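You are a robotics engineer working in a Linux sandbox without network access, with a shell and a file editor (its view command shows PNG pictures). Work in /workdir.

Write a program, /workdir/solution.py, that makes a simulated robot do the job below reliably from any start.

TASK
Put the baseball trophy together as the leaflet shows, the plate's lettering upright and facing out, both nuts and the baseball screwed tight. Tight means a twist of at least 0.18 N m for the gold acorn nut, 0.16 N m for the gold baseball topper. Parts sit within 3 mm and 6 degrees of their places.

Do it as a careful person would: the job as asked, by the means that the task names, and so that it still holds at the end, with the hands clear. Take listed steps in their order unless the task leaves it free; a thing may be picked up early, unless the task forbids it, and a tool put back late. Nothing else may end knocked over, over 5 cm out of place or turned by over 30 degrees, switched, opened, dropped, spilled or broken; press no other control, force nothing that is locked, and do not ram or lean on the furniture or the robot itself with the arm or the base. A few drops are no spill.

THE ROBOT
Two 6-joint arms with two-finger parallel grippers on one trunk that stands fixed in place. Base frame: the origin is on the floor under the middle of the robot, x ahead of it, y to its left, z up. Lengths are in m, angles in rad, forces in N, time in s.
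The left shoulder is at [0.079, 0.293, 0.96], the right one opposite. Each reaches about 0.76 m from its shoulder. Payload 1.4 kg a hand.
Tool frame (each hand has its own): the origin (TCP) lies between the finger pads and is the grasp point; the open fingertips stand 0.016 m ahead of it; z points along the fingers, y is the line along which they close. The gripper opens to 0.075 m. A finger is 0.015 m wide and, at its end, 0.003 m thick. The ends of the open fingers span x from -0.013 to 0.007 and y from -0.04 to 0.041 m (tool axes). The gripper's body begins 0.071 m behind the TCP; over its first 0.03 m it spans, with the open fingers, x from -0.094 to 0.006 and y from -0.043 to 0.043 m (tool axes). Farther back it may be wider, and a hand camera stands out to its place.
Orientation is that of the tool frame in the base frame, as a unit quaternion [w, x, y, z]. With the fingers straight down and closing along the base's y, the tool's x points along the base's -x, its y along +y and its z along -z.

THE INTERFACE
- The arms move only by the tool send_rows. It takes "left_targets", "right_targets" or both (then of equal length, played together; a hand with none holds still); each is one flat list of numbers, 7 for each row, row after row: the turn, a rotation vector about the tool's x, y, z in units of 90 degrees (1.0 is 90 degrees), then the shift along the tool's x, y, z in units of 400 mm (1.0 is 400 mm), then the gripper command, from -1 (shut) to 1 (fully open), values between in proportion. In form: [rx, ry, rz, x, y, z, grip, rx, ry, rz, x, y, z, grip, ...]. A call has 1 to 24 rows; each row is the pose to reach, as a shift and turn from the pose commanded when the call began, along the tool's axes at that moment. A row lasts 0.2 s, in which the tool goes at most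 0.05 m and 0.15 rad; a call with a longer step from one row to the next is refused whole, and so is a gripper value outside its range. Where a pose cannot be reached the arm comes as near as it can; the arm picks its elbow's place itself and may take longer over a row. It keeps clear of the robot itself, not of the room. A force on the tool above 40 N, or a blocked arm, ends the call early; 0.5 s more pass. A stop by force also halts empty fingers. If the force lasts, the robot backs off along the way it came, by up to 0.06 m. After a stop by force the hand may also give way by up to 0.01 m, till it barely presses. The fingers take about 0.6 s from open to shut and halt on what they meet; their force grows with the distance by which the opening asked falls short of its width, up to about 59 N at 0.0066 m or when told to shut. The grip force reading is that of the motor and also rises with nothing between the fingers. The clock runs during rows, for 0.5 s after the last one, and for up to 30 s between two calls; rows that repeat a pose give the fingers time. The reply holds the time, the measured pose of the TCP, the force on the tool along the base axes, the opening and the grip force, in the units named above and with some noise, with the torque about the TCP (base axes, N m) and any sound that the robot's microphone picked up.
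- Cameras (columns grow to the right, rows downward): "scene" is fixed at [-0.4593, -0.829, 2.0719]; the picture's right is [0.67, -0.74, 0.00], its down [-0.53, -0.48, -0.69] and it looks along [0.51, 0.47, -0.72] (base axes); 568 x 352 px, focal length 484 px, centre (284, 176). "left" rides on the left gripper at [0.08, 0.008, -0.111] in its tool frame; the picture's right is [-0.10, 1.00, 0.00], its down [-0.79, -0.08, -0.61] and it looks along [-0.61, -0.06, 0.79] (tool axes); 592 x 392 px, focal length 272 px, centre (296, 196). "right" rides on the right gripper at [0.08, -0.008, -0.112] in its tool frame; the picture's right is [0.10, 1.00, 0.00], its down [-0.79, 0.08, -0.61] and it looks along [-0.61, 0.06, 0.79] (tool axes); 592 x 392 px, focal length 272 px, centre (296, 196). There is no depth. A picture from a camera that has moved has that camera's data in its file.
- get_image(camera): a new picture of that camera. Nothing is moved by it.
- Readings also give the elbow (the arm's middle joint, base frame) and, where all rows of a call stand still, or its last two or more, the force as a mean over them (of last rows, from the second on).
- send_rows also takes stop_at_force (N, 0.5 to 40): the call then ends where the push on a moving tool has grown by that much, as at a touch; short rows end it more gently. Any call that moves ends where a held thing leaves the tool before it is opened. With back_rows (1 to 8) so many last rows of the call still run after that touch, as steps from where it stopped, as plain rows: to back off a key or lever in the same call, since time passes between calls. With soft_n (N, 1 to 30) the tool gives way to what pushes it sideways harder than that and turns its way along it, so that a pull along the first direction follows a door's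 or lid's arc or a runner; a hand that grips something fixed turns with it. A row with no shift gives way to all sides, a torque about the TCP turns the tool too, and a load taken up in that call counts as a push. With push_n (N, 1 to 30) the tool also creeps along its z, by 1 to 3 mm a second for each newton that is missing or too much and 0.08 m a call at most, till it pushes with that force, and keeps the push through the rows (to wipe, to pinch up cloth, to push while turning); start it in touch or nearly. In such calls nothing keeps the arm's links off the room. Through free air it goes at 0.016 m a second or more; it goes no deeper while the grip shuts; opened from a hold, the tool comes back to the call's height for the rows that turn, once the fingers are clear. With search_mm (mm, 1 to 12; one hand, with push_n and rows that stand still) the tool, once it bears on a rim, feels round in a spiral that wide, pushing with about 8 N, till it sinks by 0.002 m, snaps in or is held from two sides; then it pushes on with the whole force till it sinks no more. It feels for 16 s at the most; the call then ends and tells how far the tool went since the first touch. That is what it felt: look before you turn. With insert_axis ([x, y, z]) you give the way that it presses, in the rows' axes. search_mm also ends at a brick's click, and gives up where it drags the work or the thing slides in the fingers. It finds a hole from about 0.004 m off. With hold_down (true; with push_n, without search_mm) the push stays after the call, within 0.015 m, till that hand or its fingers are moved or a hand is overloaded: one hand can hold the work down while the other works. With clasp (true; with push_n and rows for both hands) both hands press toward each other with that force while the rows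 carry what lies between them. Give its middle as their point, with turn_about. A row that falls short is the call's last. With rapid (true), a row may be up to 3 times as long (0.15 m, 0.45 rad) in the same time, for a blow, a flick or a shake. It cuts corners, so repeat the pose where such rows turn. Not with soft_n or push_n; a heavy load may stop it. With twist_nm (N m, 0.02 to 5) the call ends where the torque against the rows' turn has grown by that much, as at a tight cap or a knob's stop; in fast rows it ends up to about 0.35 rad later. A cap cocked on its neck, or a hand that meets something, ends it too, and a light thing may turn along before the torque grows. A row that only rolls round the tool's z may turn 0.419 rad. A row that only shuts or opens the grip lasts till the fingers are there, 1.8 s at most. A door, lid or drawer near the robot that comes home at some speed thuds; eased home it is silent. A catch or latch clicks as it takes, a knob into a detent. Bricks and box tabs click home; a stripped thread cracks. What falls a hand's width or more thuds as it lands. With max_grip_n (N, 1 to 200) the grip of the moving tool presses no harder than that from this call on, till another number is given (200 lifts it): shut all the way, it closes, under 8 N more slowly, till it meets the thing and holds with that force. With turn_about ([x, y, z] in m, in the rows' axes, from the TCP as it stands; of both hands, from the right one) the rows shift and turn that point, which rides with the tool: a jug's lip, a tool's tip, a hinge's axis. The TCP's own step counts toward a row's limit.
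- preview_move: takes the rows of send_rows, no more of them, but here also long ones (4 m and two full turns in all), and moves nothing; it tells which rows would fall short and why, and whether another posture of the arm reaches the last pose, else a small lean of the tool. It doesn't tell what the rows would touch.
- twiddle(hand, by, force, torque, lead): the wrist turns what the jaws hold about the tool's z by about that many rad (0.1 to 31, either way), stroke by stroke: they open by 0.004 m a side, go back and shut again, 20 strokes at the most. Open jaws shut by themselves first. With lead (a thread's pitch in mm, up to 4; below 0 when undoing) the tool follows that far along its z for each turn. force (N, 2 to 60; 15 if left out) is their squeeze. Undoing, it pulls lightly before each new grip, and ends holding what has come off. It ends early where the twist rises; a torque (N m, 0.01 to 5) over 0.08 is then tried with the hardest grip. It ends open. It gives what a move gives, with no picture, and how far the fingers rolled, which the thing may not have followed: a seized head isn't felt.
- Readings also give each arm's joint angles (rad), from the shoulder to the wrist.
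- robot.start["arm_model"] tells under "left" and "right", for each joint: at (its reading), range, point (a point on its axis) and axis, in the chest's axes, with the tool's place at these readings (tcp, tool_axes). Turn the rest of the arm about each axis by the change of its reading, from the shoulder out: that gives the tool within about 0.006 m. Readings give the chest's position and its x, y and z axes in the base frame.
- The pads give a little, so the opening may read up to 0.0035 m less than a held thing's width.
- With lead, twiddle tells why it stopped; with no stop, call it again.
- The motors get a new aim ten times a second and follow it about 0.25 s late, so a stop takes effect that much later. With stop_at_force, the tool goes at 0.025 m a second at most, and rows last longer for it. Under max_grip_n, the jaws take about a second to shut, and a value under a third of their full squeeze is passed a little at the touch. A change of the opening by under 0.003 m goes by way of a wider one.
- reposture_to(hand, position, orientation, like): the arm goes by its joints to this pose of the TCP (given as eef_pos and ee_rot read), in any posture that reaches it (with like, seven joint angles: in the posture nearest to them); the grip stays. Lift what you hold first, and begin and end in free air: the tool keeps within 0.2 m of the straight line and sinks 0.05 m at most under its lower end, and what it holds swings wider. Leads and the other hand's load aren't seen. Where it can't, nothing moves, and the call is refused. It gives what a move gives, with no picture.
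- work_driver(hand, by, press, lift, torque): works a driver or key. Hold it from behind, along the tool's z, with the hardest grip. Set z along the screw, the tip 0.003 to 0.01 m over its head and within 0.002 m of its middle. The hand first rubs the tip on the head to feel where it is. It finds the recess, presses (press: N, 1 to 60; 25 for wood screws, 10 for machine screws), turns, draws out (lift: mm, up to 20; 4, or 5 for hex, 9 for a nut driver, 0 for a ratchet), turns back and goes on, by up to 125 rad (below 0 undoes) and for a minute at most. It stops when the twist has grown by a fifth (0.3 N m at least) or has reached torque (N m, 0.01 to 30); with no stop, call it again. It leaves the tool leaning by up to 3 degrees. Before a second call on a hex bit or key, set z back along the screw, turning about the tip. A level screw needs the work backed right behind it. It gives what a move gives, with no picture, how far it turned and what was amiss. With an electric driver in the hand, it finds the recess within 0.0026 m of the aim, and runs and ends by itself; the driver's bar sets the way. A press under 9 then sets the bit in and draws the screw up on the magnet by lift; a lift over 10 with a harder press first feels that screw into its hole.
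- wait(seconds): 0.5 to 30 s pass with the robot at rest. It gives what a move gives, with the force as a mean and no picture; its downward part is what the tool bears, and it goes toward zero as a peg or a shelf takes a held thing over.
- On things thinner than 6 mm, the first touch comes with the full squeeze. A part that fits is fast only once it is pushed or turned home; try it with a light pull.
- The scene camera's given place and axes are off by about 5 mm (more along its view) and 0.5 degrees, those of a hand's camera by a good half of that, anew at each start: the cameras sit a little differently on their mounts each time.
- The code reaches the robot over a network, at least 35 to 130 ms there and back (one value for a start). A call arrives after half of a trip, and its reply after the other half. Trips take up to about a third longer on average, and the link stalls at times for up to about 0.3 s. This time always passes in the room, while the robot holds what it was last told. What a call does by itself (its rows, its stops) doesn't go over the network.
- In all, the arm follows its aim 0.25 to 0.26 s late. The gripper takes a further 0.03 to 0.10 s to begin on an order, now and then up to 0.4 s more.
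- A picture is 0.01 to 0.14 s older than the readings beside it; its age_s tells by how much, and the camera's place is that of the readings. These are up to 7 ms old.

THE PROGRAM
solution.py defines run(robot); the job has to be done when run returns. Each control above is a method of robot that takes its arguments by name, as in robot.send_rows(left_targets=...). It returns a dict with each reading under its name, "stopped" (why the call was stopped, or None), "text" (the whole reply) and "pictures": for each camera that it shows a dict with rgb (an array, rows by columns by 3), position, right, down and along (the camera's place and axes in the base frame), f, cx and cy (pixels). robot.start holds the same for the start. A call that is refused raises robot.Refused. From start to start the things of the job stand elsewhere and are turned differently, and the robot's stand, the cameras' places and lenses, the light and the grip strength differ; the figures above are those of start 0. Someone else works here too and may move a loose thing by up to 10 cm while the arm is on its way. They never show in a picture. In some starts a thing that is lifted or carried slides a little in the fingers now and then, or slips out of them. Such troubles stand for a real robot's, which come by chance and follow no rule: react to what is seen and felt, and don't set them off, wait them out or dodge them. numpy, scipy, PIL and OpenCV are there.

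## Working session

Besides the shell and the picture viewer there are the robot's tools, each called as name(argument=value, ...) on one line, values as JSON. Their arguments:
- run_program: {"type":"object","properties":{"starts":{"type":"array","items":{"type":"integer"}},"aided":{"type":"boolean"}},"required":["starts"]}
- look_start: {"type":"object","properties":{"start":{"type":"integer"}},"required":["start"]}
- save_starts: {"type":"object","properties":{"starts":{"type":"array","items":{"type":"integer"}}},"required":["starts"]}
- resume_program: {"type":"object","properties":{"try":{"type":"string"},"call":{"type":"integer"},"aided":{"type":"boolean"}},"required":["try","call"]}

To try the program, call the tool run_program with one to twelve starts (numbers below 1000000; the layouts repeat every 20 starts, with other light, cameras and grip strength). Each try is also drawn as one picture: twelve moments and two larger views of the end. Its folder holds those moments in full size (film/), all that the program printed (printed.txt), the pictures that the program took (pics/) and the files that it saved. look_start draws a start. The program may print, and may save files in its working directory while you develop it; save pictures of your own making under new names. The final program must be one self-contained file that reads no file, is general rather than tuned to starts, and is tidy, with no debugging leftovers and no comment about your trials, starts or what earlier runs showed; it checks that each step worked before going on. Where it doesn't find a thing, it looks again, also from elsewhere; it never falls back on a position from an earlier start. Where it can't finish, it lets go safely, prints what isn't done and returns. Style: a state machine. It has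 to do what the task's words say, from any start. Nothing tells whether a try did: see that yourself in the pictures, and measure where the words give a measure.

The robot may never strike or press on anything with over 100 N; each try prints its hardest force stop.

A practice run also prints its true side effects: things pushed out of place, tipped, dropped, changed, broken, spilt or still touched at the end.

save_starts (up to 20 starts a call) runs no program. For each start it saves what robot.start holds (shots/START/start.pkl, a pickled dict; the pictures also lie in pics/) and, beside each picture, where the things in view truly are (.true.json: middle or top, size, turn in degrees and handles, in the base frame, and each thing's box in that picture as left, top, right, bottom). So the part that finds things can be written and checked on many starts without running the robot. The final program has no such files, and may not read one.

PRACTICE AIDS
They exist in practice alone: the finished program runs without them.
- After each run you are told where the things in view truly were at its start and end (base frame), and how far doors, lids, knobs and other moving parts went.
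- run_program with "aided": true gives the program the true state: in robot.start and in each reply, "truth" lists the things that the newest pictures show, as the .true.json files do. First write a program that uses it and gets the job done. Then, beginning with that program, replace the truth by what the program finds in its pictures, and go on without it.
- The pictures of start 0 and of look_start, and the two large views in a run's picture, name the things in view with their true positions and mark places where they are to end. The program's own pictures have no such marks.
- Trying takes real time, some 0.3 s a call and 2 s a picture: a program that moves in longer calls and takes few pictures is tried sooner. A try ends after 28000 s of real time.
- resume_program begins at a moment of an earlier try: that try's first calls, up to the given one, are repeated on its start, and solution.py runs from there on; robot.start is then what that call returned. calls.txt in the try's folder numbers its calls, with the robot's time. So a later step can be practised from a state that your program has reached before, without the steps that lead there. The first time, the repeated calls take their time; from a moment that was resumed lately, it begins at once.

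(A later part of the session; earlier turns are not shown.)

```bash
cd /workdir; cat src/h_grasp.py
```

```text
from g_sight import *
# ----------------------------------------------------------------- planning

# The leaflet's steps: the place of each part on the base, and the height at which it enters.
Step = namedtuple('Step', 'kind place entry')
STEPS = [Step('plate', (0, -30.3, 26), 34)] + [
    Step(kind, (x, 9.5, height), 151)
    for kind, height, xs in (('ring', 24, both(62)), ('column', 40, both(62)), ('slab', 125, [0]),
                             ('nut', 137, both(62)), ('topper', 137, [0])) for x in xs]
HOVER, BACK_OFF = 0.006, 0.05

# A plan takes a thing with the tool at one pose and brings it to goal; sweep is the room that needs.
Plan = namedtuple('Plan', 'cost arm tool goal sweep', defaults=(None, []))


def wide(kind):
    """The opening with which the fingers come to a part."""
    return min(OPEN, (HOLDS[kind].width + (16 if kind == 'base' else 24)) * MM)


def seat_on(base, step, turn=0.0):
    return base @ frame(np.array(step.place) * MM) @ spin(turn)


def heights(step):
    """How far over its place a part is let go and is lined up; a ring slides down the rest of its rod."""
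    return {'ring': 0.058, 'nut': 0.006, 'topper': 0.006}.get(step.kind, 0), (step.entry - step.place[2]) * MM + HOVER


def strain(arm, tool):
    """What a pose costs: more near a joint's stop or full stretch, endless out of reach."""
    q = arm.solve(tool)
    if arm.chain.margin(q) < 0.05 or q[2] < 0.45:
        return np.inf
    return 0.25 * q[5] ** 2 + 2 * max(0, 0.9 - q[2]) + 2 * max(0, 0.2 - arm.chain.margin(q))


def passing(plan, room, tools, opening, load=None, need=0.004):
    """The plan with the hand passing these poses, and the cost of the lack of room there."""
    sweep, least = [], 1.0
    for tool in tools:
        q = plan.arm.solve(tool)
        parts = q is not None and bodies(plan.arm, q, opening, load)
        least = min(least, room.clearance(parts, touching=True)) if parts else -1
        if least < need:
            return plan._replace(cost=np.inf)
        sweep += parts
    return plan._replace(cost=plan.cost + 40 * max(0, need + 0.015 - least), sweep=plan.sweep + sweep)


def cheapest(options, checked=lambda plan: plan, patience=8):
    """The plan with the least cost, checking the options in their order and only as far as needed."""
    best = Plan(np.inf, None, None)
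    for option in sorted(options, key=lambda plan: plan.cost):
        if option.cost >= best.cost or not patience:
            break
        option = checked(option)
        best = min(best, option, key=lambda plan: plan.cost)
        patience -= option.cost < np.inf
    return best if best.cost < np.inf else None


def grasps(arms, thing, upright=False):
    """The ways within reach to hold a standing part."""
    hold, pose = HOLDS[thing.kind], thing.pose()
    if thing.kind in ('plate', 'base'):
        # The palm has to pass the rods; on the base it may help to close the fingers askew.
        ways = (0, 180), (-45, -38, -30, -15, 15, 30, 38, 45), (0, 5, 10)[:1 + 2 * (thing.kind == 'base')], (0, -7, 7, -14, 14, -22, 22)
    else:
        ways = range(0, 360, 15), [0] if upright else (0, 15, 25, 33, 40, 46, 52, 58, 64), [0], [0]
    for yaw, tilt, skew, along in itertools.product(*ways):
        place = frame((np.array(hold.place) + (along, 0, 0)) * MM, rot([skew * DEG, 0, 0]))
        tool = pose @ place @ pointing(yaw * DEG, tilt * DEG) @ frame((-4 * MM * np.sin(tilt * DEG), 0, -hold.depth * MM))
        for arm in arms:
            cost = strain(arm, tool)
            if cost < np.inf:
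                cost = (cost + strain(arm, raised(tool, BACK_OFF))) / 2
                yield Plan(cost + abs(tilt) / 30 + skew / 3 + abs(along) / 40, arm, tool)


def approached(plan, kind, room):
    return passing(plan, room, [raised(plan.tool, height) for height in (0, 0.025, BACK_OFF)], wide(kind))


def placing(arm, load, goals, span, room, need=0.004):
    """The best of the goals, each with its cost, to lower a held part to; span is the heights over it."""
    options = []
    for cost, goal in goals:
        tool = goal @ inv(load.local)
        cost += strain(arm, raised(tool, span[1] + 0.006))
        if cost < np.inf:
            options.append(Plan(cost + strain(arm, raised(tool, span[0])), arm, tool, goal))
    return cheapest(options, lambda plan: passing(
        plan, room, [raised(plan.tool, height + 0.002) for height in span], wide(load.kind), need=need), patience=4)


def seating(arm, load, step, base, room, need=0.004):
    """The best turn in which to bring a held part to its place, the camera in front if it can be."""
    turns = np.array({'plate': [0], 'slab': [0, 180]}.get(step.kind, range(0, 360, 15))) * DEG
    goals = [seat_on(base, step, turn) for turn in turns]
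    costs = [0.3 * abs(wrap(heading(inv(base) @ goal @ inv(load.local)) + np.pi / 2)) for goal in goals]
    return placing(arm, load, zip(costs, goals), heights(step), room, need)


def carrying(options, thing, room, lowering, patience=8):
    """The best of these grasps, given how to plan the lowering of the part."""
    def checked(plan):
        plan = approached(plan, thing.kind, room)
        end = plan.cost < np.inf and lowering(plan.arm, Load(thing.kind, inv(plan.tool) @ thing.pose()))
        if not end:
            return plan._replace(cost=np.inf)
        return plan._replace(cost=plan.cost + end.cost, goal=end.goal, sweep=plan.sweep + end.sweep)
    return cheapest(options, checked, patience)


def mounting(arms, thing, step, base, room):
    """The best way to take a part from where it is straight to its place on the base."""
    return carrying(grasps(arms, thing, upright=True), thing, room, lambda arm, load: seating(arm, load, step, base, room))


def on_grid(values, points):
    cells = np.rint((points[..., :2] - GRID[0, 0, :2]) / CELL).astype(int)
    return values[tuple(np.moveaxis(np.clip(cells, 0, np.array(values.shape) - 1), -1, 0))]


def spots(world, thing, arm, takers, sweep):
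    """Free places on the table for a part, with their costs, best within the upright reach of a taker."""
    taken = Room([other for other in world.things if other is not thing], [skin_of(sweep)]).points
    taken, rim = cKDTree(taken[taken[:, 2] < TOP + 0.11, :2]), world.table()
    cells = GRID[::2, ::2].reshape(-1, 3)
    cells = cells[on_grid(world.bare, cells) & (norm(cells[:, :2] - arm.chain.shoulder) < 0.62) & (norm(cells - thing.place()) > 0.03)]
    reach = np.min([norm(cells[:, :2] - taker.chain.shoulder) for taker in takers], 0)
    costs = (8 * np.maximum(0, reach - 0.41) + 2 * (reach > 0.455) + 10 * np.maximum(0, 0.32 - cells[:, 0])
             + norm(cells - thing.place()))
    long, found = thing.kind == 'slab', []
    radius = 0.036 if long else norm(CORNERS[thing.kind][:, :2]).max()
    for turn in np.arange(0, 360, 30) * DEG:
        discs = cells[:, None] + np.linspace(-0.06, 0.06, 5)[:, None] * spin(turn)[:3, 0] * long
        gap, edge = taken.query(discs[..., :2])[0].min(1) - radius, on_grid(rim, discs).min(1) - radius
        total = costs + 20 * np.maximum(0, 0.06 - gap) + 20 * np.maximum(0, 0.04 - edge)
        total[(gap < 0.025) | (edge < 0.015)] = np.inf
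        found += [(total[i], frame(cells[i]) @ spin(turn)) for i in np.argsort(total)[:30] if total[i] < np.inf]
    return found


def ferrying(world, arms, thing, takers, sweep, room):
    """The best way to move a part to a free place that is clear of sweep."""
    plans = []
    for arm in arms:
        goals = spots(world, thing, arm, takers, sweep)
        plans.append(goals and carrying(grasps([arm], thing), thing, room, patience=3, lowering=lambda arm, load: placing(
            arm, load, goals, (0, BACK_OFF), room)))
    return cheapest(filter(None, plans))


def plumb(arm, place, roll=0.0):
    """The tool pointing straight down at a place, rolled from where its wrist is straight."""
    return frame(place) @ pointing(np.arctan2(*(place[:2] - arm.chain.shoulder)[::-1]), 0, roll)


def rod_strain(arm, base, step):
    """What it costs an arm to work straight down on a step's place."""
    return strain(arm, plumb(arm, seat_on(base, step)[:3, 3] + (0, 0, heights(step)[1] + 0.068)))


def holder_grasps(world, arms, thing):
    """The grasps on the holder or on the plate with which the palm clears the rods, one for each attitude."""
    base = world.one('base')
    pose = base.pose() if thing is base else thing.pose() @ inv(seat_on(np.eye(4), STEPS[0]))
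    points = apply(inv(base.pose()), Room([one for one in world.stack(base) if one.kind != 'plate']).points)
    own, best = Room([], [apply(pose, points[points[:, 2] > 0.036])]), {}
    for plan in sorted(grasps(arms, thing), key=lambda plan: plan.cost):
        key = plan.arm, tuple(np.round(plan.tool[:3, :3].ravel(), 2))
        if key not in best and plan.cost < np.inf:
            plan = approached(plan, thing.kind, own)
            if plan.cost < np.inf:
                best[key] = plan._replace(sweep=[])
    return list(best.values())


def path_to(start, site):
    change = between(start, site)
    return [nudged(start, change * share) for share in np.linspace(0, 1, int(norm(change[:3]) / 0.03) + 2)]


def hauling(options, base, site, room):
    """The best of these grasps to slide the base to a site."""
    def checked(plan):
        load = Load('base', inv(plan.tool) @ base.pose())
        tools = [pose @ inv(load.local) for pose in path_to(base.pose(), site)]
        plan = plan._replace(cost=plan.cost + max(strain(plan.arm, tool) for tool in tools + [raised(tools[-1], 0.04)]), goal=site)
        return passing(plan, room, tools[1:], wide('base'), load, need=0.012)
    return cheapest(options, lambda plan: checked(approached(plan, 'base', room)))


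def sites(world, arms, pulls, plate_grasps):
    """Places for the base from which the arms can do the rest, with their costs, the best first."""
    base, plate, rim, found = world.one('base'), world.one('plate'), world.table(), []
    others = [thing for thing in world.things if thing.parent is None and thing is not base]
    outlines = [apply(thing.pose(), SKINS[thing.kind][SKINS[thing.kind][:, 2] < 0.003]) for thing in others]
    owners, outlines = np.repeat(np.arange(len(others)), list(map(len, outlines))), np.vstack(outlines)
    tolls = np.array([np.inf if thing.kind == 'block' else 0.6 for thing in others])
    cells = GRID[::2, ::2].reshape(-1, 3)
    for turn in np.arange(-20, 31, 10) * DEG:
        axes = spin(heading(base.pose()) + turn)
        rods = cells[:, None] + apply(axes, [np.array(step.place) * MM for step in STEPS[1:3]])
        reach = np.min([norm(rods[..., :2] - arm.chain.shoulder) for arm in arms], 0).max(1)
        edge = on_grid(rim, cells[:, None] + apply(axes, SHAPES['base'][0].corners)).min(1)
        costs = (20 * np.maximum(0, reach - 0.36) + 20 * np.maximum(0, 0.34 - rods[..., 0].min(1))
                 + 20 * np.maximum(0, 0.03 - edge) + 2 * norm(cells - base.place()) + abs(turn))
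        for i in np.flatnonzero((reach < 0.41) & (edge > 0.012) & (rods[..., 0].min(1) > 0.29)):
            site = frame(cells[i]) @ axes
            swept = np.any([(abs(apply(inv(pose), outlines)[:, :2]) < (0.11, 0.057)).all(1)
                            for pose in path_to(base.pose(), site)[1:]], 0)
            found.append(Plan(costs[i] + tolls[np.unique(owners[swept])].sum(), None, None, site))

    def least(plans, move):
        return min((plan.cost + strain(plan.arm, move @ plan.tool) for plan in plans), default=np.inf)

    def checked(plan):
        cost = plan.cost + least(pulls, plan.goal @ inv(base.pose()))
        if plate.parent is not base:
            cost += least(plate_grasps, raised(seat_on(plan.goal, STEPS[0]), 0.02) @ inv(plate.pose()))
        return plan._replace(cost=cost)
    found = sorted(found, key=lambda plan: plan.cost)[:300]
    return sorted((plan for plan in map(checked, found) if plan.cost < np.inf), key=lambda plan: plan.cost)
```

```bash
cd /workdir; cat src/i_skills.py src/j_job.py
```

```text
from h_grasp import *
# ------------------------------------------------------------------- skills

PARKED = (0.26, 0.52, 1.0, 0.8, 0.15)
DRAG_FORCE = 7
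THREAD = 6 * MM  # how far a nut runs down its thread, by a millimetre each turn
STROKE = 1.95  # how far the hand rolls to either side
TIGHT = 0.36  # N m beyond the wrist's friction: twice what is asked, half of what would turn the trophy
PUT_DOWN = STANDING * [0.1, 0.1, 1, 1, 1, 0.2]


def outlook(arm, x, y, z, yaw, tilt):
    side = np.sign(arm.chain.shoulder[1])
    return frame((x, side * y, z)) @ pointing(side * yaw, tilt)


def roll_of(arm, place):
    return wrap(heading(arm.pose(arm.goal)) - heading(plumb(arm, place)))


def standing(pose):
    return frame((*pose[:2, 3], TOP)) @ spin(heading(pose))


class Hands:
    """The moves that the job is made of, each guided and checked by sight."""

    def __init__(self, robot):
        self.arms = [Arm(robot, side) for side in ('right', 'left')]
        self.world = Sight(self.arms)
        self.active = None

    def room(self, *without):
        return Room([thing for thing in self.world.things if thing not in without])

    def travel(self, arm, pose):
        """Brings a hand to a pose on a free way, the other arm first out of its way."""
        for other in self.arms:
            if other is not arm and self.active in (None, other):
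                self.glide(other, outlook(other, *PARKED))
        self.active = arm
        self.glide(arm, pose)

    def glide(self, arm, pose):
        arm.trim = np.zeros(6)
        arm.follow(self.room(arm.held).route(arm, arm.angles(pose)))

    def watch(self, arm, *things):
        """Takes a picture in which these things have to show."""
        if arm.held:
            self.world.jostle(arm.held, 0.1 * MM, 0.2 * DEG, sag=3 * MM)
        shares = self.world.look(arm)
        for thing in things:
            if shares.get(thing, 0) < 0.3:
                raise Trouble(f'the {thing.kind} is not where it should be')

    def take(self, arm, thing, tool):
        """Closes the fingers on a part, following it by sight."""
        relative = inv(thing.pose()) @ tool
        arm.opening = wide(thing.kind)
        self.travel(arm, raised(tool, BACK_OFF))
        self.watch(arm, thing)
        if norm(between(tool, thing.pose() @ relative)[:3]) > 0.008:
            raise Trouble(f'the {thing.kind} has moved')
        arm.line(raised(thing.pose() @ relative, 0.014))
        self.watch(arm, thing)
        arm.settle(raised(thing.pose() @ relative, 0.01), 0.0012)
        arm.line(thing.pose() @ relative, 0.006)
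        arm.grip(0)
        if not arm.feels(thing.kind):
            raise Trouble(f'the fingers missed the {thing.kind}')
        pose, tool = thing.pose(), arm.pose()
        off = apply(inv(tool) @ pose, np.array(HOLDS[thing.kind].place) * MM)[1]
        self.world.put(thing, frame(-off * tool[:3, 1]) @ pose, arm, np.zeros(6))
        self.world.jostle(thing, 0.5 * MM, 0.4 * DEG)
        arm.held = thing

    def drag(self, arm, site):
        """Slides the base over the table by its holder."""
        base = arm.held
        path = path_to(standing(base.pose()), site)
        relative, way = inv(path[0]) @ arm.pose(arm.goal), between(path[0], site)[:3]
        arm.brace(DRAG_FORCE * way / norm(way))
        for pose in path[1:]:
            arm.line(pose @ relative, 0.006)
            arm.trim = np.clip(arm.trim + 0.5 * arm.error(), -0.2, 0.2)
            self.world.jostle(base, 1 * MM, 2 * DEG)
            self.world.look(arm)
        arm.relax()
        self.let_go(arm, standing(base.pose()), None, PUT_DOWN)

    def lift(self, arm):
        """Raises the part that the fingers have closed on and sees how it sits in them."""
        arm.line(raised(arm.pose(arm.goal), 0.035), 0.008)
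        self.watch(arm, arm.held)

    def let_go(self, arm, pose, parent, doubt):
        """Opens the fingers and lifts them clear of the part, which then is at pose."""
        thing, arm.held = arm.held, None
        self.world.put(thing, pose, parent, doubt)
        arm.grip(wide(thing.kind))
        self.withdraw(arm, thing)

    def withdraw(self, arm, *things):
        """Lifts the open fingers straight up, and checks that these things have stayed."""
        arm.trim = np.zeros(6)
        arm.line(raised(arm.pose(), 0.04))
        self.watch(arm, *things)

    def set_down(self, arm, pose):
        """Stands the held part on the table."""
        thing = arm.held
        self.travel(arm, raised(pose, 0.03) @ inv(thing.local))
        self.watch(arm, thing)
        arm.line(raised(pose, 0.01) @ inv(thing.local))
        arm.trim = 0.6 * arm.error()
        arm.line(raised(pose, -0.003) @ inv(thing.local), 0.004)
        self.let_go(arm, standing(thing.pose()), None, PUT_DOWN)

    def sink(self, arm, depth):
        """Lowers the hand; returns by how much it fell short."""
        goal = raised(arm.pose(arm.goal), -depth)
        arm.line(goal, 0.004 if depth < 0.02 else 0.008)
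        return arm.pose()[2, 3] - goal[2, 3]

    def seat(self, step, turn=0.0):
        """Where a part belongs; the topper's stud is on the slab, which has some play on its rods."""
        pose = seat_on(self.world.one('base').pose(), step, turn)
        if step.kind == 'topper':
            pose[:2, 3] = self.world.one('slab').place()[:2]
        return pose

    def align(self, arm, step, turn, offset):
        """Brings the held part right over its place, looking until it is."""
        base, thing = self.world.one('base'), arm.held
        for attempt in range(4):
            self.watch(arm, base, thing)
            over = frame((*offset, heights(step)[1])) @ self.seat(step, turn)
            miss = between(thing.pose(), over)
            print('   align', np.round(miss[:3] * 1000, 1), np.round(miss[3:] / DEG, 1))
            if attempt and norm(miss[:2]) < 0.0009 and abs(miss[2]) < 0.002 and norm(miss[3:]) < 0.7 * DEG:
                break
            arm.settle(over @ inv(thing.local), 0.0008)

    def thread(self, arm, step, turn):
        """Gets the held part started on its rod or in its slot, trying a little aside where it meets the rim."""
        for attempt in range(10):
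            offset = 0.0006 * np.sqrt(max(0, attempt - 1)) * np.array([np.cos(2.4 * attempt), np.sin(2.4 * attempt)])
            self.align(arm, step, turn, offset)
            over = arm.pose(arm.goal)
            short = self.sink(arm, HOVER + 0.006)
            print('   short', round(short * 1000, 1))
            if short < 0.0025:
                return
            arm.line(over)
            self.world.jostle(arm.held, 0.3 * MM, 0.5 * DEG)
        raise Trouble(f'the {step.kind} does not go on')

    def swing(self, arm, place, roll, **options):
        """Rolls the hand, pointing down at a place, to an angle; returns the torque against tightening."""
        start = roll_of(arm, place)
        rolls = np.linspace(start, roll, int(abs(roll - start) / 0.1) + 2)[1:]
        return arm.follow([arm.angles(plumb(arm, place, one)) for one in rolls], **options)[arm.side + '_moment'][2]

    def stroke(self, arm, place, idle):
        """Turns what the fingers hold as far as the wrist goes; tells if it came tight on the way."""
        try:
            idle.append(self.swing(arm, place, -STROKE, twist_nm=0.15))
        except Resisted:
            torques = [0]
            while roll_of(arm, place) > -STROKE:
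                torques.append(self.swing(arm, place, roll_of(arm, place) - 0.04) - np.median(idle))
                print('   torque', round(torques[-1], 2))
                if min(torques[-2:]) > TIGHT:
                    return True
        return False

    def screw(self, arm, thing, step):
        """Turns a part that sits on its thread down till it is tight."""
        hold, idle = HOLDS[thing.kind], [0.05]

        def place():
            rest = np.clip(thing.place()[2] - self.seat(step)[2, 3], 0, THREAD)
            return self.seat(step)[:3, 3] + (0, 0, rest + (hold.place[2] + hold.depth - 1) * MM)

        arm.opening = wide(thing.kind)
        self.travel(arm, raised(plumb(arm, place(), STROKE), 0.04))
        self.watch(arm, thing)
        arm.line(plumb(arm, place(), STROKE), 0.006)
        for _ in range(16):
            self.watch(arm, thing)
            arm.grip(0)
            if not arm.feels(thing.kind):
                raise Trouble(f'the fingers missed the {thing.kind}')
            tight = self.stroke(arm, place(), idle)
            print('   stroke', np.round((thing.place() - self.seat(step)[:3, 3]) * 1000, 1), idle[-1])
            arm.grip(wide(thing.kind))
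            if tight:
                return self.withdraw(arm, thing)
            thing.change(np.array([0, 0, -STROKE / np.pi * MM, 0, 0, 0]))
            self.world.loosen(thing.slot, SEATED * [0, 0, 1, 0, 0, 0])
            self.swing(arm, place(), STROKE)
        raise Trouble(f'the {thing.kind} does not get tight')
from i_skills import *
# ------------------------------------------------------------------ the job

# Places to look from, for the left hand: x, y, z, yaw, tilt.
OUTLOOKS = [(0.30, 0.14, 1.03, -0.25, 0.45), (0.36, 0.22, 0.98, -0.1, 0.7), (0.29, 0.2, 1.0, -0.3, 0.05),
            (0.28, 0.36, 0.99, 0.2, 0.05), (0.33, 0.42, 1.0, 0.35, 0.6)]
PATIENCE = 4  # troubles in one step before the job is given up


class Job(Hands):
    """The state machine: each state is a method that returns the next one."""

    def __init__(self, robot):
        super().__init__(robot)
        self.mounted, self.done, self.troubles, self.site = {}, set(), Counter(), None
        self.thing = self.plan = self.then = None
        self.state = self.survey

    def advance(self):
        try:
            self.state = self.state()
        except (Trouble, self.arms[0].robot.Refused) as trouble:
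            print(f'Trouble: {trouble}')
            self.troubles[self.step()] += 1
            self.state = self.recover if self.troubles[self.step()] < PATIENCE else None

    def step(self):
        return next((step for step in STEPS if step not in self.done), None)

    def survey(self):
        """Looks over the whole table with both hands."""
        for arm in self.arms:
            for place in OUTLOOKS:
                self.travel(arm, outlook(arm, *place))
                self.world.look(arm)
        return self.choose

    def choose(self):
        """Decides what to do next."""
        step = self.step()
        if step is None:
            return self.inspect
        if self.world.missing():
            return self.search
        base = self.world.one('base')
        if self.site is not None or not self.workable(base.pose()):
            return self.relocate
        if step in self.mounted:
            return self.tighten
        takers = self.takers(base.pose(), step)
        parts = [thing for thing in self.world.all(step.kind) if thing not in self.mounted.values()]
        parts.sort(key=lambda thing: min(norm(thing.place()[:2] - arm.chain.shoulder) for arm in takers))
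        for thing in parts:
            plan = mounting(takers, thing, step, base.pose(), self.room(thing))
            if plan:
                return self.order(thing, plan, self.mount)
        if step.kind == 'plate':
            return self.arrange(parts[0], lambda room: mounting(takers, parts[0], step, base.pose(), room), self.mount)
        return self.shift(parts[0], takers, [])

    def takers(self, base, step):
        return [arm for arm in self.arms if step.kind == 'plate' or rod_strain(arm, base, step) < np.inf]

    def workable(self, site):
        """Tells if the steps that remain can be done with the base at this site."""
        if not all(self.takers(site, step) for step in STEPS if step not in self.done):
            return False
        room = Room(self.world.all('block'), [skin_of([('base', site)])])
        return STEPS[0] in self.mounted or bool(mounting(self.arms, self.world.one('plate'), STEPS[0], site, room))

    def relocate(self):
        """Picks a site for the base within the arms' upright reach, and clears the way there."""
        base, plate = self.world.one('base'), self.world.one('plate')
        pulls = holder_grasps(self.world, self.arms, base)
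        fixed = self.room(*self.world.stack(base), *self.world.loose())
        if self.site is None or not hauling(pulls, base, self.site, fixed):
            plate_grasps = [] if STEPS[0] in self.mounted else holder_grasps(self.world, self.arms, plate)
            options = (plan.goal for plan in sites(self.world, self.arms, pulls, plate_grasps)[:40])
            self.site = next((site for site in options if hauling(pulls, base, site, fixed) and self.workable(site)), None)
        if self.site is None:
            raise Trouble('there is no site for the base')
        return self.arrange(base, lambda room: hauling(pulls, base, self.site, room), self.haul)

    def arrange(self, thing, planner, then, sweep=(), waiting=()):
        """Orders a move of a thing or, where other parts are in its way, first that of one of those."""
        stack, loose = self.world.stack(thing), [other for other in self.world.loose() if other not in waiting]
        plan = planner(self.room(*stack))
        if plan:
            return self.order(thing, plan, then)
        plan = planner(self.room(*stack, *loose))
        if not plan:
            raise Trouble(f'the {thing.kind} is out of reach')
        blocker = min((other for other in loose if other is not thing), key=lambda other: Room([other]).gap(plan.sweep))
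        base = self.world.one('base').pose() if self.site is None else self.site
        takers = {arm for step in STEPS if step.kind == blocker.kind for arm in self.takers(base, step)}
        return self.shift(blocker, takers or self.arms, [*sweep, *plan.sweep], [*waiting, thing])

    def shift(self, thing, takers, sweep, waiting=()):
        return self.arrange(thing, lambda room: ferrying(self.world, self.arms, thing, takers, sweep, room),
                            self.ferry, sweep, waiting)

    def order(self, thing, plan, then):
        self.thing, self.plan, self.then = thing, plan, then
        return self.fetch

    def fetch(self):
        """Takes hold of the thing that is to be moved."""
        self.take(self.plan.arm, self.thing, self.plan.tool)
        if self.thing.kind != 'base':
            self.lift(self.plan.arm)
        return self.then

    def haul(self):
        self.drag(self.plan.arm, self.site)
        self.site = None
        return self.choose

    def ferry(self):
        self.set_down(self.plan.arm, self.plan.goal)
        return self.choose

    def mount(self):
        """Puts the held part in its place on the base."""
        arm, step, base = self.plan.arm, self.step(), self.world.one('base')
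        plan = seating(arm, self.thing, step, base.pose(), self.room(self.thing), need=0)
        if not plan:
            raise Trouble(f'the {step.kind} cannot be brought to its place as it is held')
        turn, (low, high) = heading(inv(base.pose()) @ plan.goal), heights(step)
        self.travel(arm, raised(plan.tool, high + 0.006))
        self.thread(arm, step, turn)
        short = self.sink(arm, high - low - HOVER - 0.006 + 0.003)
        print('   short', round(short * 1000, 1))
        if step.kind in THREADED:
            self.stroke(arm, np.r_[self.seat(step)[:2, 3], arm.pose(arm.goal)[2, 3]], [0.05])
        self.mounted[step] = self.thing
        self.let_go(arm, raised(self.seat(step, turn), THREAD * (step.kind in THREADED)), base, SEATED * 3)
        print('   seat', np.round(between(self.seat(step, turn), self.thing.pose()) * 1000, 1))
        if step.kind not in THREADED:
            self.done.add(step)
        return self.choose

    def tighten(self):
        """Screws the part that was put on last tight."""
        step, base = self.step(), self.world.one('base').pose()
        self.screw(min(self.arms, key=lambda arm: rod_strain(arm, base, step)), self.mounted[step], step)
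        print('   seat', np.round(between(self.seat(step), self.mounted[step].pose())[:3] * 1000, 1))
        self.done.add(step)
        return self.choose

    def search(self):
        """Looks from one place after another till nothing is missing."""
        for arm in sorted(self.arms, key=lambda arm: arm is not self.active):
            for place in OUTLOOKS:
                self.travel(arm, outlook(arm, *place))
                self.world.look(arm)
                if not self.world.missing():
                    return self.choose
        raise Trouble(f'the {self.world.missing()[0]} is nowhere to be seen')

    def recover(self):
        """Gets the hand free after a trouble."""
        arm = self.active
        if arm.held and arm.feels(arm.held.kind):
            return None
        if arm.held:
            self.world.forget(arm.held)
            arm.held = None
            return None
        arm.grip(max(arm.opening, min(OPEN, arm.gap + 0.02)))
        self.withdraw(arm)
        return self.choose

    def inspect(self):
        self.travel(self.active, outlook(self.active, *PARKED))
        return None
```

```bash
cd /workdir; cat dev/tracing.py dev/rec.py dev/harness.py; cat tmp/ld.py tmp/tr.sh tmp/ovz.py tmp/held.py tmp/t19.py; ls runs; ls shots | head -50; df -h . | tail -1
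```

```text
from harness import *
from j_job import *
def mm(d): return '%s %s'%(np.round(d[:3]*1000,1),np.round(d[3:]/DEG,1))
def instrument(bot,moves=True,looks=True):
    def patch(cls,name,after):
        f=getattr(cls,name); f=getattr(f,'orig',f)
        def g(s,*a,**k):
            r=f(s,*a,**k); after(s,r,*a); return r
        g.orig=f; setattr(cls,name,g)
    def moved(tag):
        def after(arm,r,*a):
            print(bot.n,tag,arm.side[0],'err',mm(between(arm.pose(arm.goal),arm.pose())),'trim',np.round(arm.trim*1000).astype(int),'F',np.round(bot.last[arm.side+'_force']))
        return after
    if moves:
        patch(Arm,'follow',moved('follow')); patch(Arm,'settle',moved('settle'))
        patch(Arm,'grip',lambda arm,r,*a:print(bot.n,'grip gap %.1f'%(arm.gap*1000),bot.last[arm.side+'_gripper_force']))
    if looks:
        patch(Sight,'look',lambda W,r,arm:print(bot.n,'look',arm.side[0],' '.join('%s%.2f'%(t.kind[:2],x) for t,x in r.items()),'| held '+mm(np.r_[arm.held.local[:3,3],rotvec(arm.held.pose())]) if arm.held else ''))
    def overlay(W,r,arm):
        im=draw(np.clip(W.view.image,0,255).astype(np.uint8),W.view,W.things+arm.hand(),sc=2)
        Image.fromarray(im).save('ov_%d.jpg'%bot.n,quality=90)
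    if isinstance(bot,Play):
        f=Sight.look
        def g(W,arm):
            r=f(W,arm); overlay(W,r,arm); return r
        g.orig=getattr(f,'orig',f); Sight.look=g
def drive(bot,job,until=None,moves=True):
    """Runs the state machine with checkpoints; the trace goes to trace.txt."""
    import contextlib
    instrument(bot,moves)
    with open('trace.txt','w') as f, contextlib.redirect_stdout(f):
        try:
            while job.state is not None:
                name=job.state.__name__
                if not isinstance(bot,Play): checkpoint(bot,job); bot.save()
                if until and until(job): break
                T,p=job.thing,job.plan
                print('==',bot.n,name,*((T.kind,p.arm.side,np.round(T.place()[:2],3),'tilt',round(np.degrees(np.arccos(min(1,-p.tool[2,2])))),job.then.__name__,np.round(p.goal[:2,3],2)) if name=='fetch' else ()),flush=True)
                job.advance()
        except Exception: traceback.print_exc(file=f)
    print(''.join(open('trace.txt').readlines()[-2:])[-300:])
"""Recording / replaying robot wrappers."""
from util import *
import copy
def pack(r):
    r=dict(r)
    if r.get('pictures'):
        r['pictures']={c:dict(p,rgb=cv2.imencode('.png',p['rgb'],[cv2.IMWRITE_PNG_COMPRESSION,1])[1]) for c,p in r['pictures'].items()}
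    return r
def unpack(r):
    r=dict(r)
    if r.get('pictures'): r['pictures']={c:dict(p,rgb=cv2.imdecode(p['rgb'],1)) for c,p in r['pictures'].items()}
    return r
class Rec:
    n0=0
    def __init__(s,robot): s.robot=robot; s.start=robot.start; s.Refused=robot.Refused; s.log=[('start',{},pack(robot.start))]; s.truth=robot.start.get('truth',[]); s.last=robot.start
    def __getattr__(s,name):
        def call(**a):
            try: r=getattr(s.robot,name)(**a)
            except s.Refused as e: s.log.append((name,a,{'refused':str(e)})); print('REFUSED',name,e); raise
            s.log.append((name,a,pack(r))); s.truth=r.get('truth',s.truth); s.last=r
            extra={k:v for k,v in r.items() if not k.startswith(('left_','right_','chest','time_s','text','pictures','truth','stopped','arm_model','taken')) and 'allow a turn' not in k}
            if extra or r.get('stopped'): print('  !',s.n,name,r.get('stopped'),extra)
            return r
        return call
    @property
    def n(s): return len(s.log)-1+s.n0
    def save(s): pickle.dump(s.log,open('log.pkl','wb'))
class End(BaseException): pass
class Play:
    n0=0
    n=property(lambda s:s.k+s.n0)
    def save(s): pass
    class Refused(Exception): pass
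    def __init__(s,run,stop=10**9):
        s.log=pickle.load(open('/workdir/runs/%s/log.pkl'%run,'rb')); s.start=s.last=unpack(s.log[0][2]); s.k=0; s.stop=stop; s.truth=s.start.get('truth',[])
    def __getattr__(s,name):
        def call(**a):
            s.k+=1
            if s.k>=len(s.log) or s.n>s.stop: raise End('end of log')
            n,b,r=s.log[s.k]
            if n!=name: raise End('diverged at %d: %s vs %s'%(s.n,name,n))
            if 'refused' in r: raise s.Refused(r['refused'])
            s.truth=r.get('truth',s.truth); s.last=unpack(r); return s.last
        return call
from rec import *
import traceback, time, io, os, glob
import b_shapes
def truth_of(bot,kind,near):
    c=[t for t in bot.truth if KIND.get(t['name'])==kind]
    return min(c,key=lambda t:np.linalg.norm(np.array(t['centre'])-near)) if c else None
def wrap_run(body):
    def run(robot):
        bot=Rec(robot)
        try: body(bot)
        except Exception: traceback.print_exc(file=sys.stdout)
        finally: bot.save()
    return run
def checkpoint(bot,obj):
    class P(pickle.Pickler):
        def persistent_id(s,o):
            if o is bot: return 'bot'
            if type(o).__name__=='View': return 'none'
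            if type(o) is list:
                for k,v in b_shapes.SHAPES.items():
                    if o is v: return k
    with open('ck_%d.pkl'%bot.n,'wb') as f: P(f).dump(obj)
def restore(bot,run,n):
    class U(pickle.Unpickler):
        def persistent_load(s,k): return bot if k=='bot' else None if k=='none' else b_shapes.SHAPES[k]
    bot.n0=n
    return U(open('/workdir/runs/%s/ck_%d.pkl'%(run,n),'rb')).load()
import sys,os,glob; sys.path.insert(0,'/workdir/dev')
from tracing import *
def load(prefix,n=None):
    run=os.path.basename(glob.glob('/workdir/runs/%s*'%prefix)[0])
    if n is None: n=max(int(f.split('_')[-1][:-4]) for f in glob.glob('/workdir/runs/%s/ck_*.pkl'%run))
    bot=Play(run); return restore(bot,run,n)
def states(prefix,lo=0,hi=10**9):
    """Yields (bot, job) at each checkpoint of a run, the bot set to replay from there."""
    run=os.path.basename(glob.glob('/workdir/runs/%s*'%prefix)[0])
    ns=sorted(int(f.split('_')[-1][:-4]) for f in glob.glob('/workdir/runs/%s/ck_*.pkl'%run)); bot=Play(run)
    for n,nxt in zip(ns,ns[1:]+[10**9]):
        if nxt>lo and n<=hi:
            job=restore(bot,run,n); bot.n0=ns[0]; bot.k=n-ns[0]; bot.stop=min(nxt,hi); yield bot,job
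def replay(bot,job):
    import contextlib
    with contextlib.redirect_stdout(open(os.devnull,'w')):
        try:
            while job.state: job.advance()
        except (End,Trouble) as e: return e
def centre(T):
    p=apply(T.pose(),CORNERS[T.kind]); return (p.min(0)+p.max(0))/2
def report(prefix,n=None):
    job=load(prefix,n); run=os.path.basename(glob.glob('/workdir/runs/%s*'%prefix)[0]); bot=Play(run); seen={}
    first=min(int(f.split('_')[-1][:-4]) for f in glob.glob('/workdir/runs/%s/ck_*.pkl'%run))
    for T in job.world.things:
        print(T.kind,np.round(centre(T),3),'yaw %.0f lean %.0f'%(heading(T.pose())/DEG,lean(T.pose())/DEG),getattr(T.parent,'kind',getattr(T.parent,'side','')),'doubted'*bool(T.doubted))
    return job
#!/bin/bash
# tr.sh RUNPREFIX [regex] : trace lines
f=$(ls -d /workdir/runs/$1* | head -1)/trace.txt
grep -E "${2:-.}" $f | cut -c1-${3:-150}
from ld import *
# ovz.py RUN calls scale x0,y0,x1,y1 [cols]: zoomed overlays (turned picture) of the looks at these calls
calls=[int(c) for c in sys.argv[2].split(',')]; sc=int(sys.argv[3]); x0,y0,x1,y1=map(int,sys.argv[4].split(',')); ims=[]; f=Sight.look
def g(W,arm):
    r=f(W,arm)
    if bot.n==c: ims.append(draw(np.clip(W.view.image,0,255).astype(np.uint8),W.view,W.things+arm.hand(),sc=sc,crop=(592-x1,392-y1,592-x0,392-y0)))
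    return r
Sight.look=g
for c in calls:
    for bot,job in states(sys.argv[1],c-1,c): replay(bot,job)
sheet(ims,int(sys.argv[5]) if len(sys.argv)>5 else len(ims),'/workdir/tmp/a.png'); print(len(ims))
from ld import *
out=[]; f=Sight.look
def g(W,arm):
    r=f(W,arm)
    if arm.held:
        T=arm.held; t=truth_of(bot,T.kind,centre(T)); B=W.one('base'); b=truth_of(bot,'base',centre(B))
        off=np.zeros(3) if b is None else centre(B)-b['centre']
        if t: out.append('%d %-6s err %s tilt %.1f true %d share %.2f local %s'%(bot.n,T.kind,np.round((centre(T)-t['centre']-off*[1,1,0])*1000,1),lean(T.pose())/DEG,t['tilt'],r.get(T,-1),np.round(T.local[:3,3]*1000,1)))
    return r
Sight.look=g
for bot,job in states(sys.argv[1],*map(int,sys.argv[2:])): replay(bot,job)
print('\n'.join(out))
# dry run of the planner over the 20 layouts
from fake import *
import time
for s in map(int,sys.argv[1:]) if sys.argv[1:] else range(20):
    t0=time.time(); J=Job(bot(s)); W=J.world; fill(W,s); J.state=J.choose; out=[]
    try:
      for k in range(50):
        if J.state is None or len(out)>22: break
        if J.state==J.fetch:
            p,T=J.plan,J.thing; tilt=round(np.degrees(np.arccos(min(1,-p.tool[2,2]))))
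            if J.then==J.mount:
                out.append('%s%s%s/%.1f'%(T.kind[:2].upper(),p.arm.side[0],tilt or '',p.cost)); J.mounted[J.step()]=T; W.put(T,p.goal,W.one('base'),SEATED)
            else:
                out.append('%s%s%d>(%.2f,%.2f%s)/%.1f'%(T.kind[:2],p.arm.side[0],tilt,*p.goal[:2,3],',%d'%(heading(p.goal)/DEG) if T.kind=='base' else '',p.cost)); W.put(T,p.goal,None,STANDING)
                if J.then==J.haul: J.site=None
            J.state=J.choose
        else: J.advance()
    except Trouble as e: out.append('!!! '+str(e))
    print(s,'%ds'%(time.time()-t0),*out,flush=True)
002_start1
003_start16
004_start16
005_start16
006_start16
007_start16
008_start10
008_start14
008_start2
008_start3
008_start6
009_start1
010_start1
010_start10
010_start16
010_start17
010_start2
010_start6
011_start16
012_start16
013_start16
014_start16
015_start16
016_start16
017_start16
018_start16
019_start16
020_start16
021_start16
022_start16
023_start16
024_start16
025_start16
026_start16
027_start16
028_start0
028_start16
028_start4
028_start5
0
1
10
11
12
13
14
15
16
17
18
19
2
3
4
5
6
7
8
9
/dev/vda        252G  2.0G   80G   3% /
```

```bash
cd /workdir; ls runs/028_start16 | grep -v ck_ | head; ls runs/028_start16/film; ls start0/pics; cat dev/util.py; cat tmp/fake.py; ls tmp | tr '\n' ' '; cat shots/0/pics/*scene*.true.json | head -c 1500
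```

```text
calls.txt
film
film.png
log.pkl
pics
printed.txt
solution.py
trace.txt
00_0s.png
01_62s.png
02_103s.png
03_165s.png
04_239s.png
05_376s.png
06_518s.png
07_755s.png
08_881s.png
09_1089s.png
10_1277s.png
11_1554s.png
000_left.json
000_left.png
000_right.json
000_right.png
000_scene.json
000_scene.png
import sys; sys.path[:0]=['/workdir/src','/workdir/dev']
import pickle, numpy as np, cv2
from PIL import Image
np.set_printoptions(linewidth=220,suppress=True,precision=2)
KIND={'marble trophy base':'base','gold foot ring':'ring','red column':'column','marble top slab':'slab','gold acorn nut':'nut','gold baseball topper':'topper','slotted block':'block','lettered plate':'plate'}
def draw(rgb,view,things=None,sc=2,crop=None):
    im=cv2.resize(rgb,None,fx=sc,fy=sc,interpolation=cv2.INTER_CUBIC)
    def dot(u,c):
        x,y=int((u[0]+.5)*sc),int((u[1]+.5)*sc)
        if 0<=x<im.shape[1] and 0<=y<im.shape[0]: im[y:y+1+(sc>3),x:x+1+(sc>3)]=c
    for u in view.outline(things or view.things)['pixel']: dot(u,(0,255,255))
    if hasattr(view,'edges'):
        for u in view.edges['found']: dot(u,(255,0,255))
    if crop: im=im[crop[1]*sc:crop[3]*sc,crop[0]*sc:crop[2]*sc]
    return np.ascontiguousarray(im[::-1,::-1])
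def sheet(ims,cols,path):
    w=max(i.shape[1] for i in ims);h=max(i.shape[0] for i in ims); M=Image.new('RGB',(w*cols,h*((len(ims)+cols-1)//cols)))
    for k,i in enumerate(ims): M.paste(Image.fromarray(i),(k%cols*w,k//cols*h))
    M.save(path)
import sys; sys.path.insert(0,'/workdir/dev')
from util import *
import json,glob
from j_job import *
BASES={8:(0.575,-0.128),12:(0.54,-0.234),17:(0.575,-0.234),18:(0.61,-0.128)}
def layout(s):
    d={}
    for f in glob.glob(f'/workdir/shots/{s}/pics/*.true.json'):
        for t in json.load(open(f))['things']: d[(t['name'],tuple(t['centre']))]=t
    T=[t for t in d.values() if t['name'] in KIND]
    if s in BASES: T.append(dict(name='marble trophy base',centre=BASES[s],yaw=-93))
    if not any('block' in t['name'] for t in T): T.append(dict([t for t in T if 'plate' in t['name']][0],name='slotted block'))
    return T
class Bot: pass
def fill(W,s):
    for t in sorted(layout(s),key=lambda t:'plate' in t['name']):
        k=KIND[t['name']]; P=frame([*t['centre'][:2],TOP])@spin(t['yaw']*DEG)
        if k=='plate': W.put(Thing(k),P@IN_BLOCK,W.one('block'),SEATED)
        else: W.put(Thing(k),P,None,STANDING)
    L=apply(inv(W.one('base').pose()),GRID); W.bare=(abs(L[...,0])<.6)&(L[...,1]>-.24)&((L[...,1]<.18)|((L[...,1]<.4)&(abs(L[...,0])>.24)))
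def bot(s):
    b=Bot(); b.start=pickle.load(open(f'/workdir/shots/{s}/start.pkl','rb')); return b
a.png b.png dry.py fake.py fing.py fing2.py fing3.py fing4.py full.sh held.py ld.py m_scene_0.png m_scene_1.png mont.py mv.py o1.txt o2.txt ov ovz.py poses.pkl replay.py res.sh t1.py t10.py t11.py t12.py t13.py t14.py t15.py t16.py t17.py t18.py t19.py t2.py t20.py t3.py t5.py t6.py t7.py t8.py t9.py tr.sh {"time_s": 0.0, "things": [{"name": "lettered plate", "centre": [0.498, 0.198, 0.744], "size": [0.07, 0.003, 0.04], "yaw": -96.0, "tilt": 0, "foot_top_z": [0.724, 0.764], "box": [248, 144, 260, 159]}, {"name": "gold foot ring", "centre": [0.58, 0.159, 0.728], "size": [0.042, 0.042, 0.016], "yaw": 45.0, "tilt": 0, "foot_top_z": [0.72, 0.736], "box": [271, 145, 281, 155]}, {"name": "red column", "centre": [0.378, 0.017, 0.762], "size": [0.03, 0.03, 0.085], "yaw": 5.0, "tilt": 0, "foot_top_z": [0.72, 0.805], "box": [262, 178, 266, 199]}, {"name": "gold foot ring", "centre": [0.64, -0.207, 0.728], "size": [0.042, 0.042, 0.016], "yaw": 26.0, "tilt": 0, "foot_top_z": [0.72, 0.736], "box": [352, 182, 364, 192]}, {"name": "red column", "centre": [0.399, -0.412, 0.762], "size": [0.03, 0.03, 0.085], "yaw": 90.0, "tilt": 0, "foot_top_z": [0.72, 0.805], "box": [361, 239, 373, 262]}, {"name": "marble top slab", "centre": [0.487, -0.272, 0.733], "size": [0.17, 0.052, 0.026], "yaw": -62.0, "tilt": 0, "foot_top_z": [0.72, 0.746], "box": [322, 209, 371, 231]}, {"name": "gold acorn nut", "centre": [0.55, 0.285, 0.74], "size": [0.027, 0.027, 0.04], "yaw": -123.0, "tilt": 0, "foot_top_z": [0.72, 0.76], "box": [245, 134, 252, 143]}, {"name": "gold acorn nut", "centre": [0.376, -0.19, 0.74], "size": [0.027, 0.027, 0.04], "yaw": -166.0, "tilt": 0, "foot_top_z": [0.72, 0.76], "box": [306, 219, 313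, 230]}, {"name": "gold baseball topper", "centre": [0.665, 0.188, 0.763], "size": [0.054, 0.054, 0.087]
```

View /workdir/start0/pics/000_scene.png

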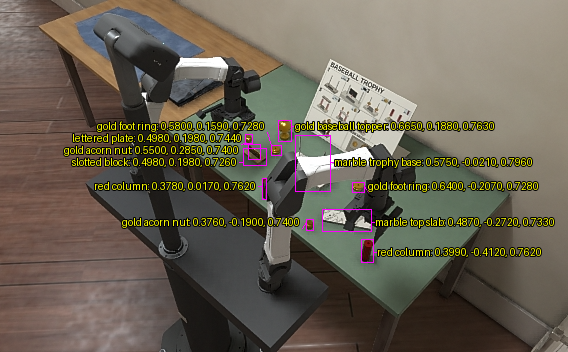

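View /workdir/runs/028_start16/film.png

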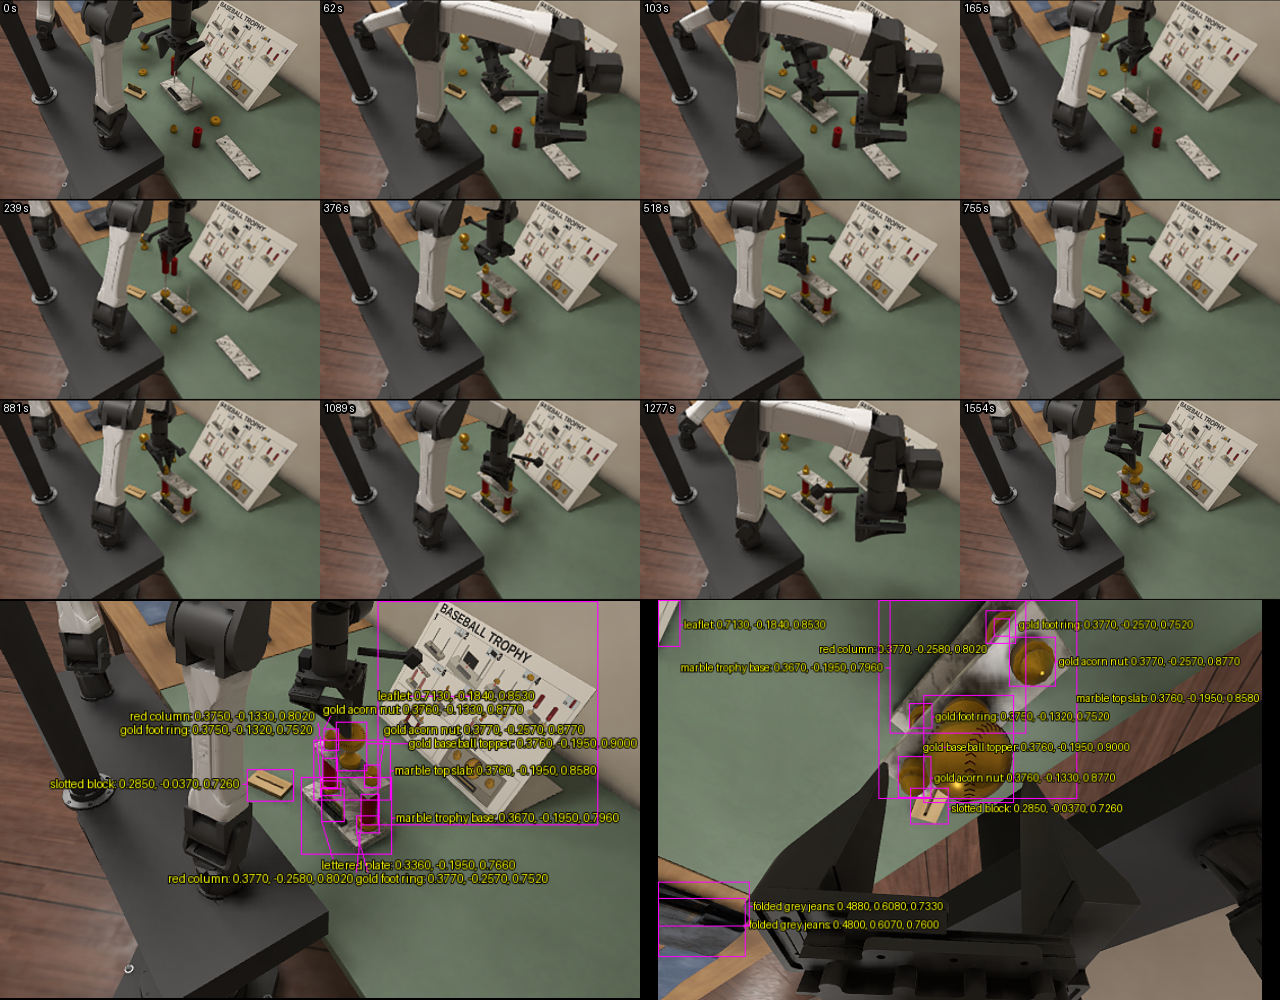

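```bash
cd /workdir; tmp/tr.sh 028_start16 '^==|Trouble|stroke|torque|seat|!' 120 | awk '{print}' | tail -120 | cut -c1-100
```

```text
   torque 0.05
   torque -0.03
   torque -0.04
   torque 0.05
   torque 0.01
   torque 0.02
   torque 0.01
   torque -0.02
   torque -0.02
   torque 0.0
   torque 0.02
   torque 0.04
   stroke [-0.8  0.7  1.2] 0.1
  ! 544 send_rows stopped in row 5 (right hand): the torque grew by the amount asked; the commanded 
   torque 0.01
   torque 0.03
   torque 0.01
   torque -0.02
   torque 0.0
   torque 0.04
   torque -0.03
   torque 0.02
   torque 0.05
   torque 0.03
   torque 0.09
   torque 0.04
   torque 0.08
   torque 0.06
   torque 0.08
   torque 0.09
   torque 0.15
   torque 0.17
   torque 0.1
   torque 0.18
   torque 0.17
   torque 0.13
   torque 0.22
   torque 0.23
   torque 0.21
   torque 0.28
   torque 0.3
   torque 0.37
   torque 0.37
   stroke [-0.8  0.7  0.4] 0.1
   seat [-0.7  0.5  0.7]
== 577 choose
== 577 fetch nut left [0.56 0.05] tilt 25 ferry [0.38 0.  ]
== 591 ferry
== 598 choose
== 598 fetch nut right [ 0.38 -0.  ] tilt 0 mount [ 0.39 -0.26]
== 610 mount
   seat [ -0.9   0.3   5.3  -9.3 -14.8  -0. ]
== 634 choose
== 634 tighten
   stroke [-1.3  0.3  5.4] 0.04
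   stroke [-1.2  0.4  4.5] 0.03
   stroke [-1.3  0.4  3.9] 0.02
   stroke [-1.4  0.4  3.2] 0.03
   stroke [-1.4  0.4  2.7] 0.08
   stroke [-1.4  0.4  2.2] 0.06
   stroke [-1.4  0.4  1.8] 0.03
   stroke [-1.4  0.4  1.1] 0.09
   stroke [-1.4  0.4  0.4] 0.05
  ! 704 send_rows stopped in row 7 (right hand): the torque grew by the amount asked; the commanded 
   torque 0.12
   torque 0.1
   torque 0.12
   torque 0.16
   torque 0.16
   torque 0.18
   torque 0.16
   torque 0.23
   torque 0.24
   torque 0.28
   torque 0.26
   torque 0.36
   torque 0.34
   torque 0.4
   torque 0.44
   stroke [-1.5  0.4 -0.2] 0.05
   seat [-1.2  0.1  0.1]
== 723 choose
== 723 fetch topper left [0.5  0.23] tilt 0 ferry [0.38 0.02]
== 735 ferry
== 742 choose
== 742 fetch topper right [0.38 0.02] tilt 0 mount [ 0.38 -0.2 ]
== 756 mount
   seat [ -0.5   0.    3.5   8.6 -23.   -0.1]
== 767 choose
== 767 tighten
   stroke [-0.5 -0.   2.9] 0.05
   stroke [-0.5 -0.1  2.2] 0.08
   stroke [-0.5 -0.1  1.6] 0.04
   stroke [-0.5 -0.1  1.1] 0.03
   stroke [-0.5 -0.1  0.3] 0.05
  ! 810 send_rows stopped in row 16 (right hand): the torque grew by the amount asked; the commanded
   torque 0.18
   torque 0.26
   torque 0.26
   torque 0.25
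   stroke [-0.5 -0.1 -0.4] 0.05
  ! 821 send_rows stopped in row 2 (right hand): the torque grew by the amount asked; the commanded 
   torque 0.25
   torque 0.33
   torque 0.51
   torque 0.73
   stroke [-0.4 -0.1 -0.7] 0.05
Trouble: the topper is not where it should be
== 829 recover
== 832 choose
== 832 tighten
Trouble: the topper is not where it should be
== 834 recover
== 837 choose
== 837 tighten
Trouble: the topper is not where it should be
== 839 recover
== 842 choose
== 842 tighten
Trouble: the topper is not where it should be
```

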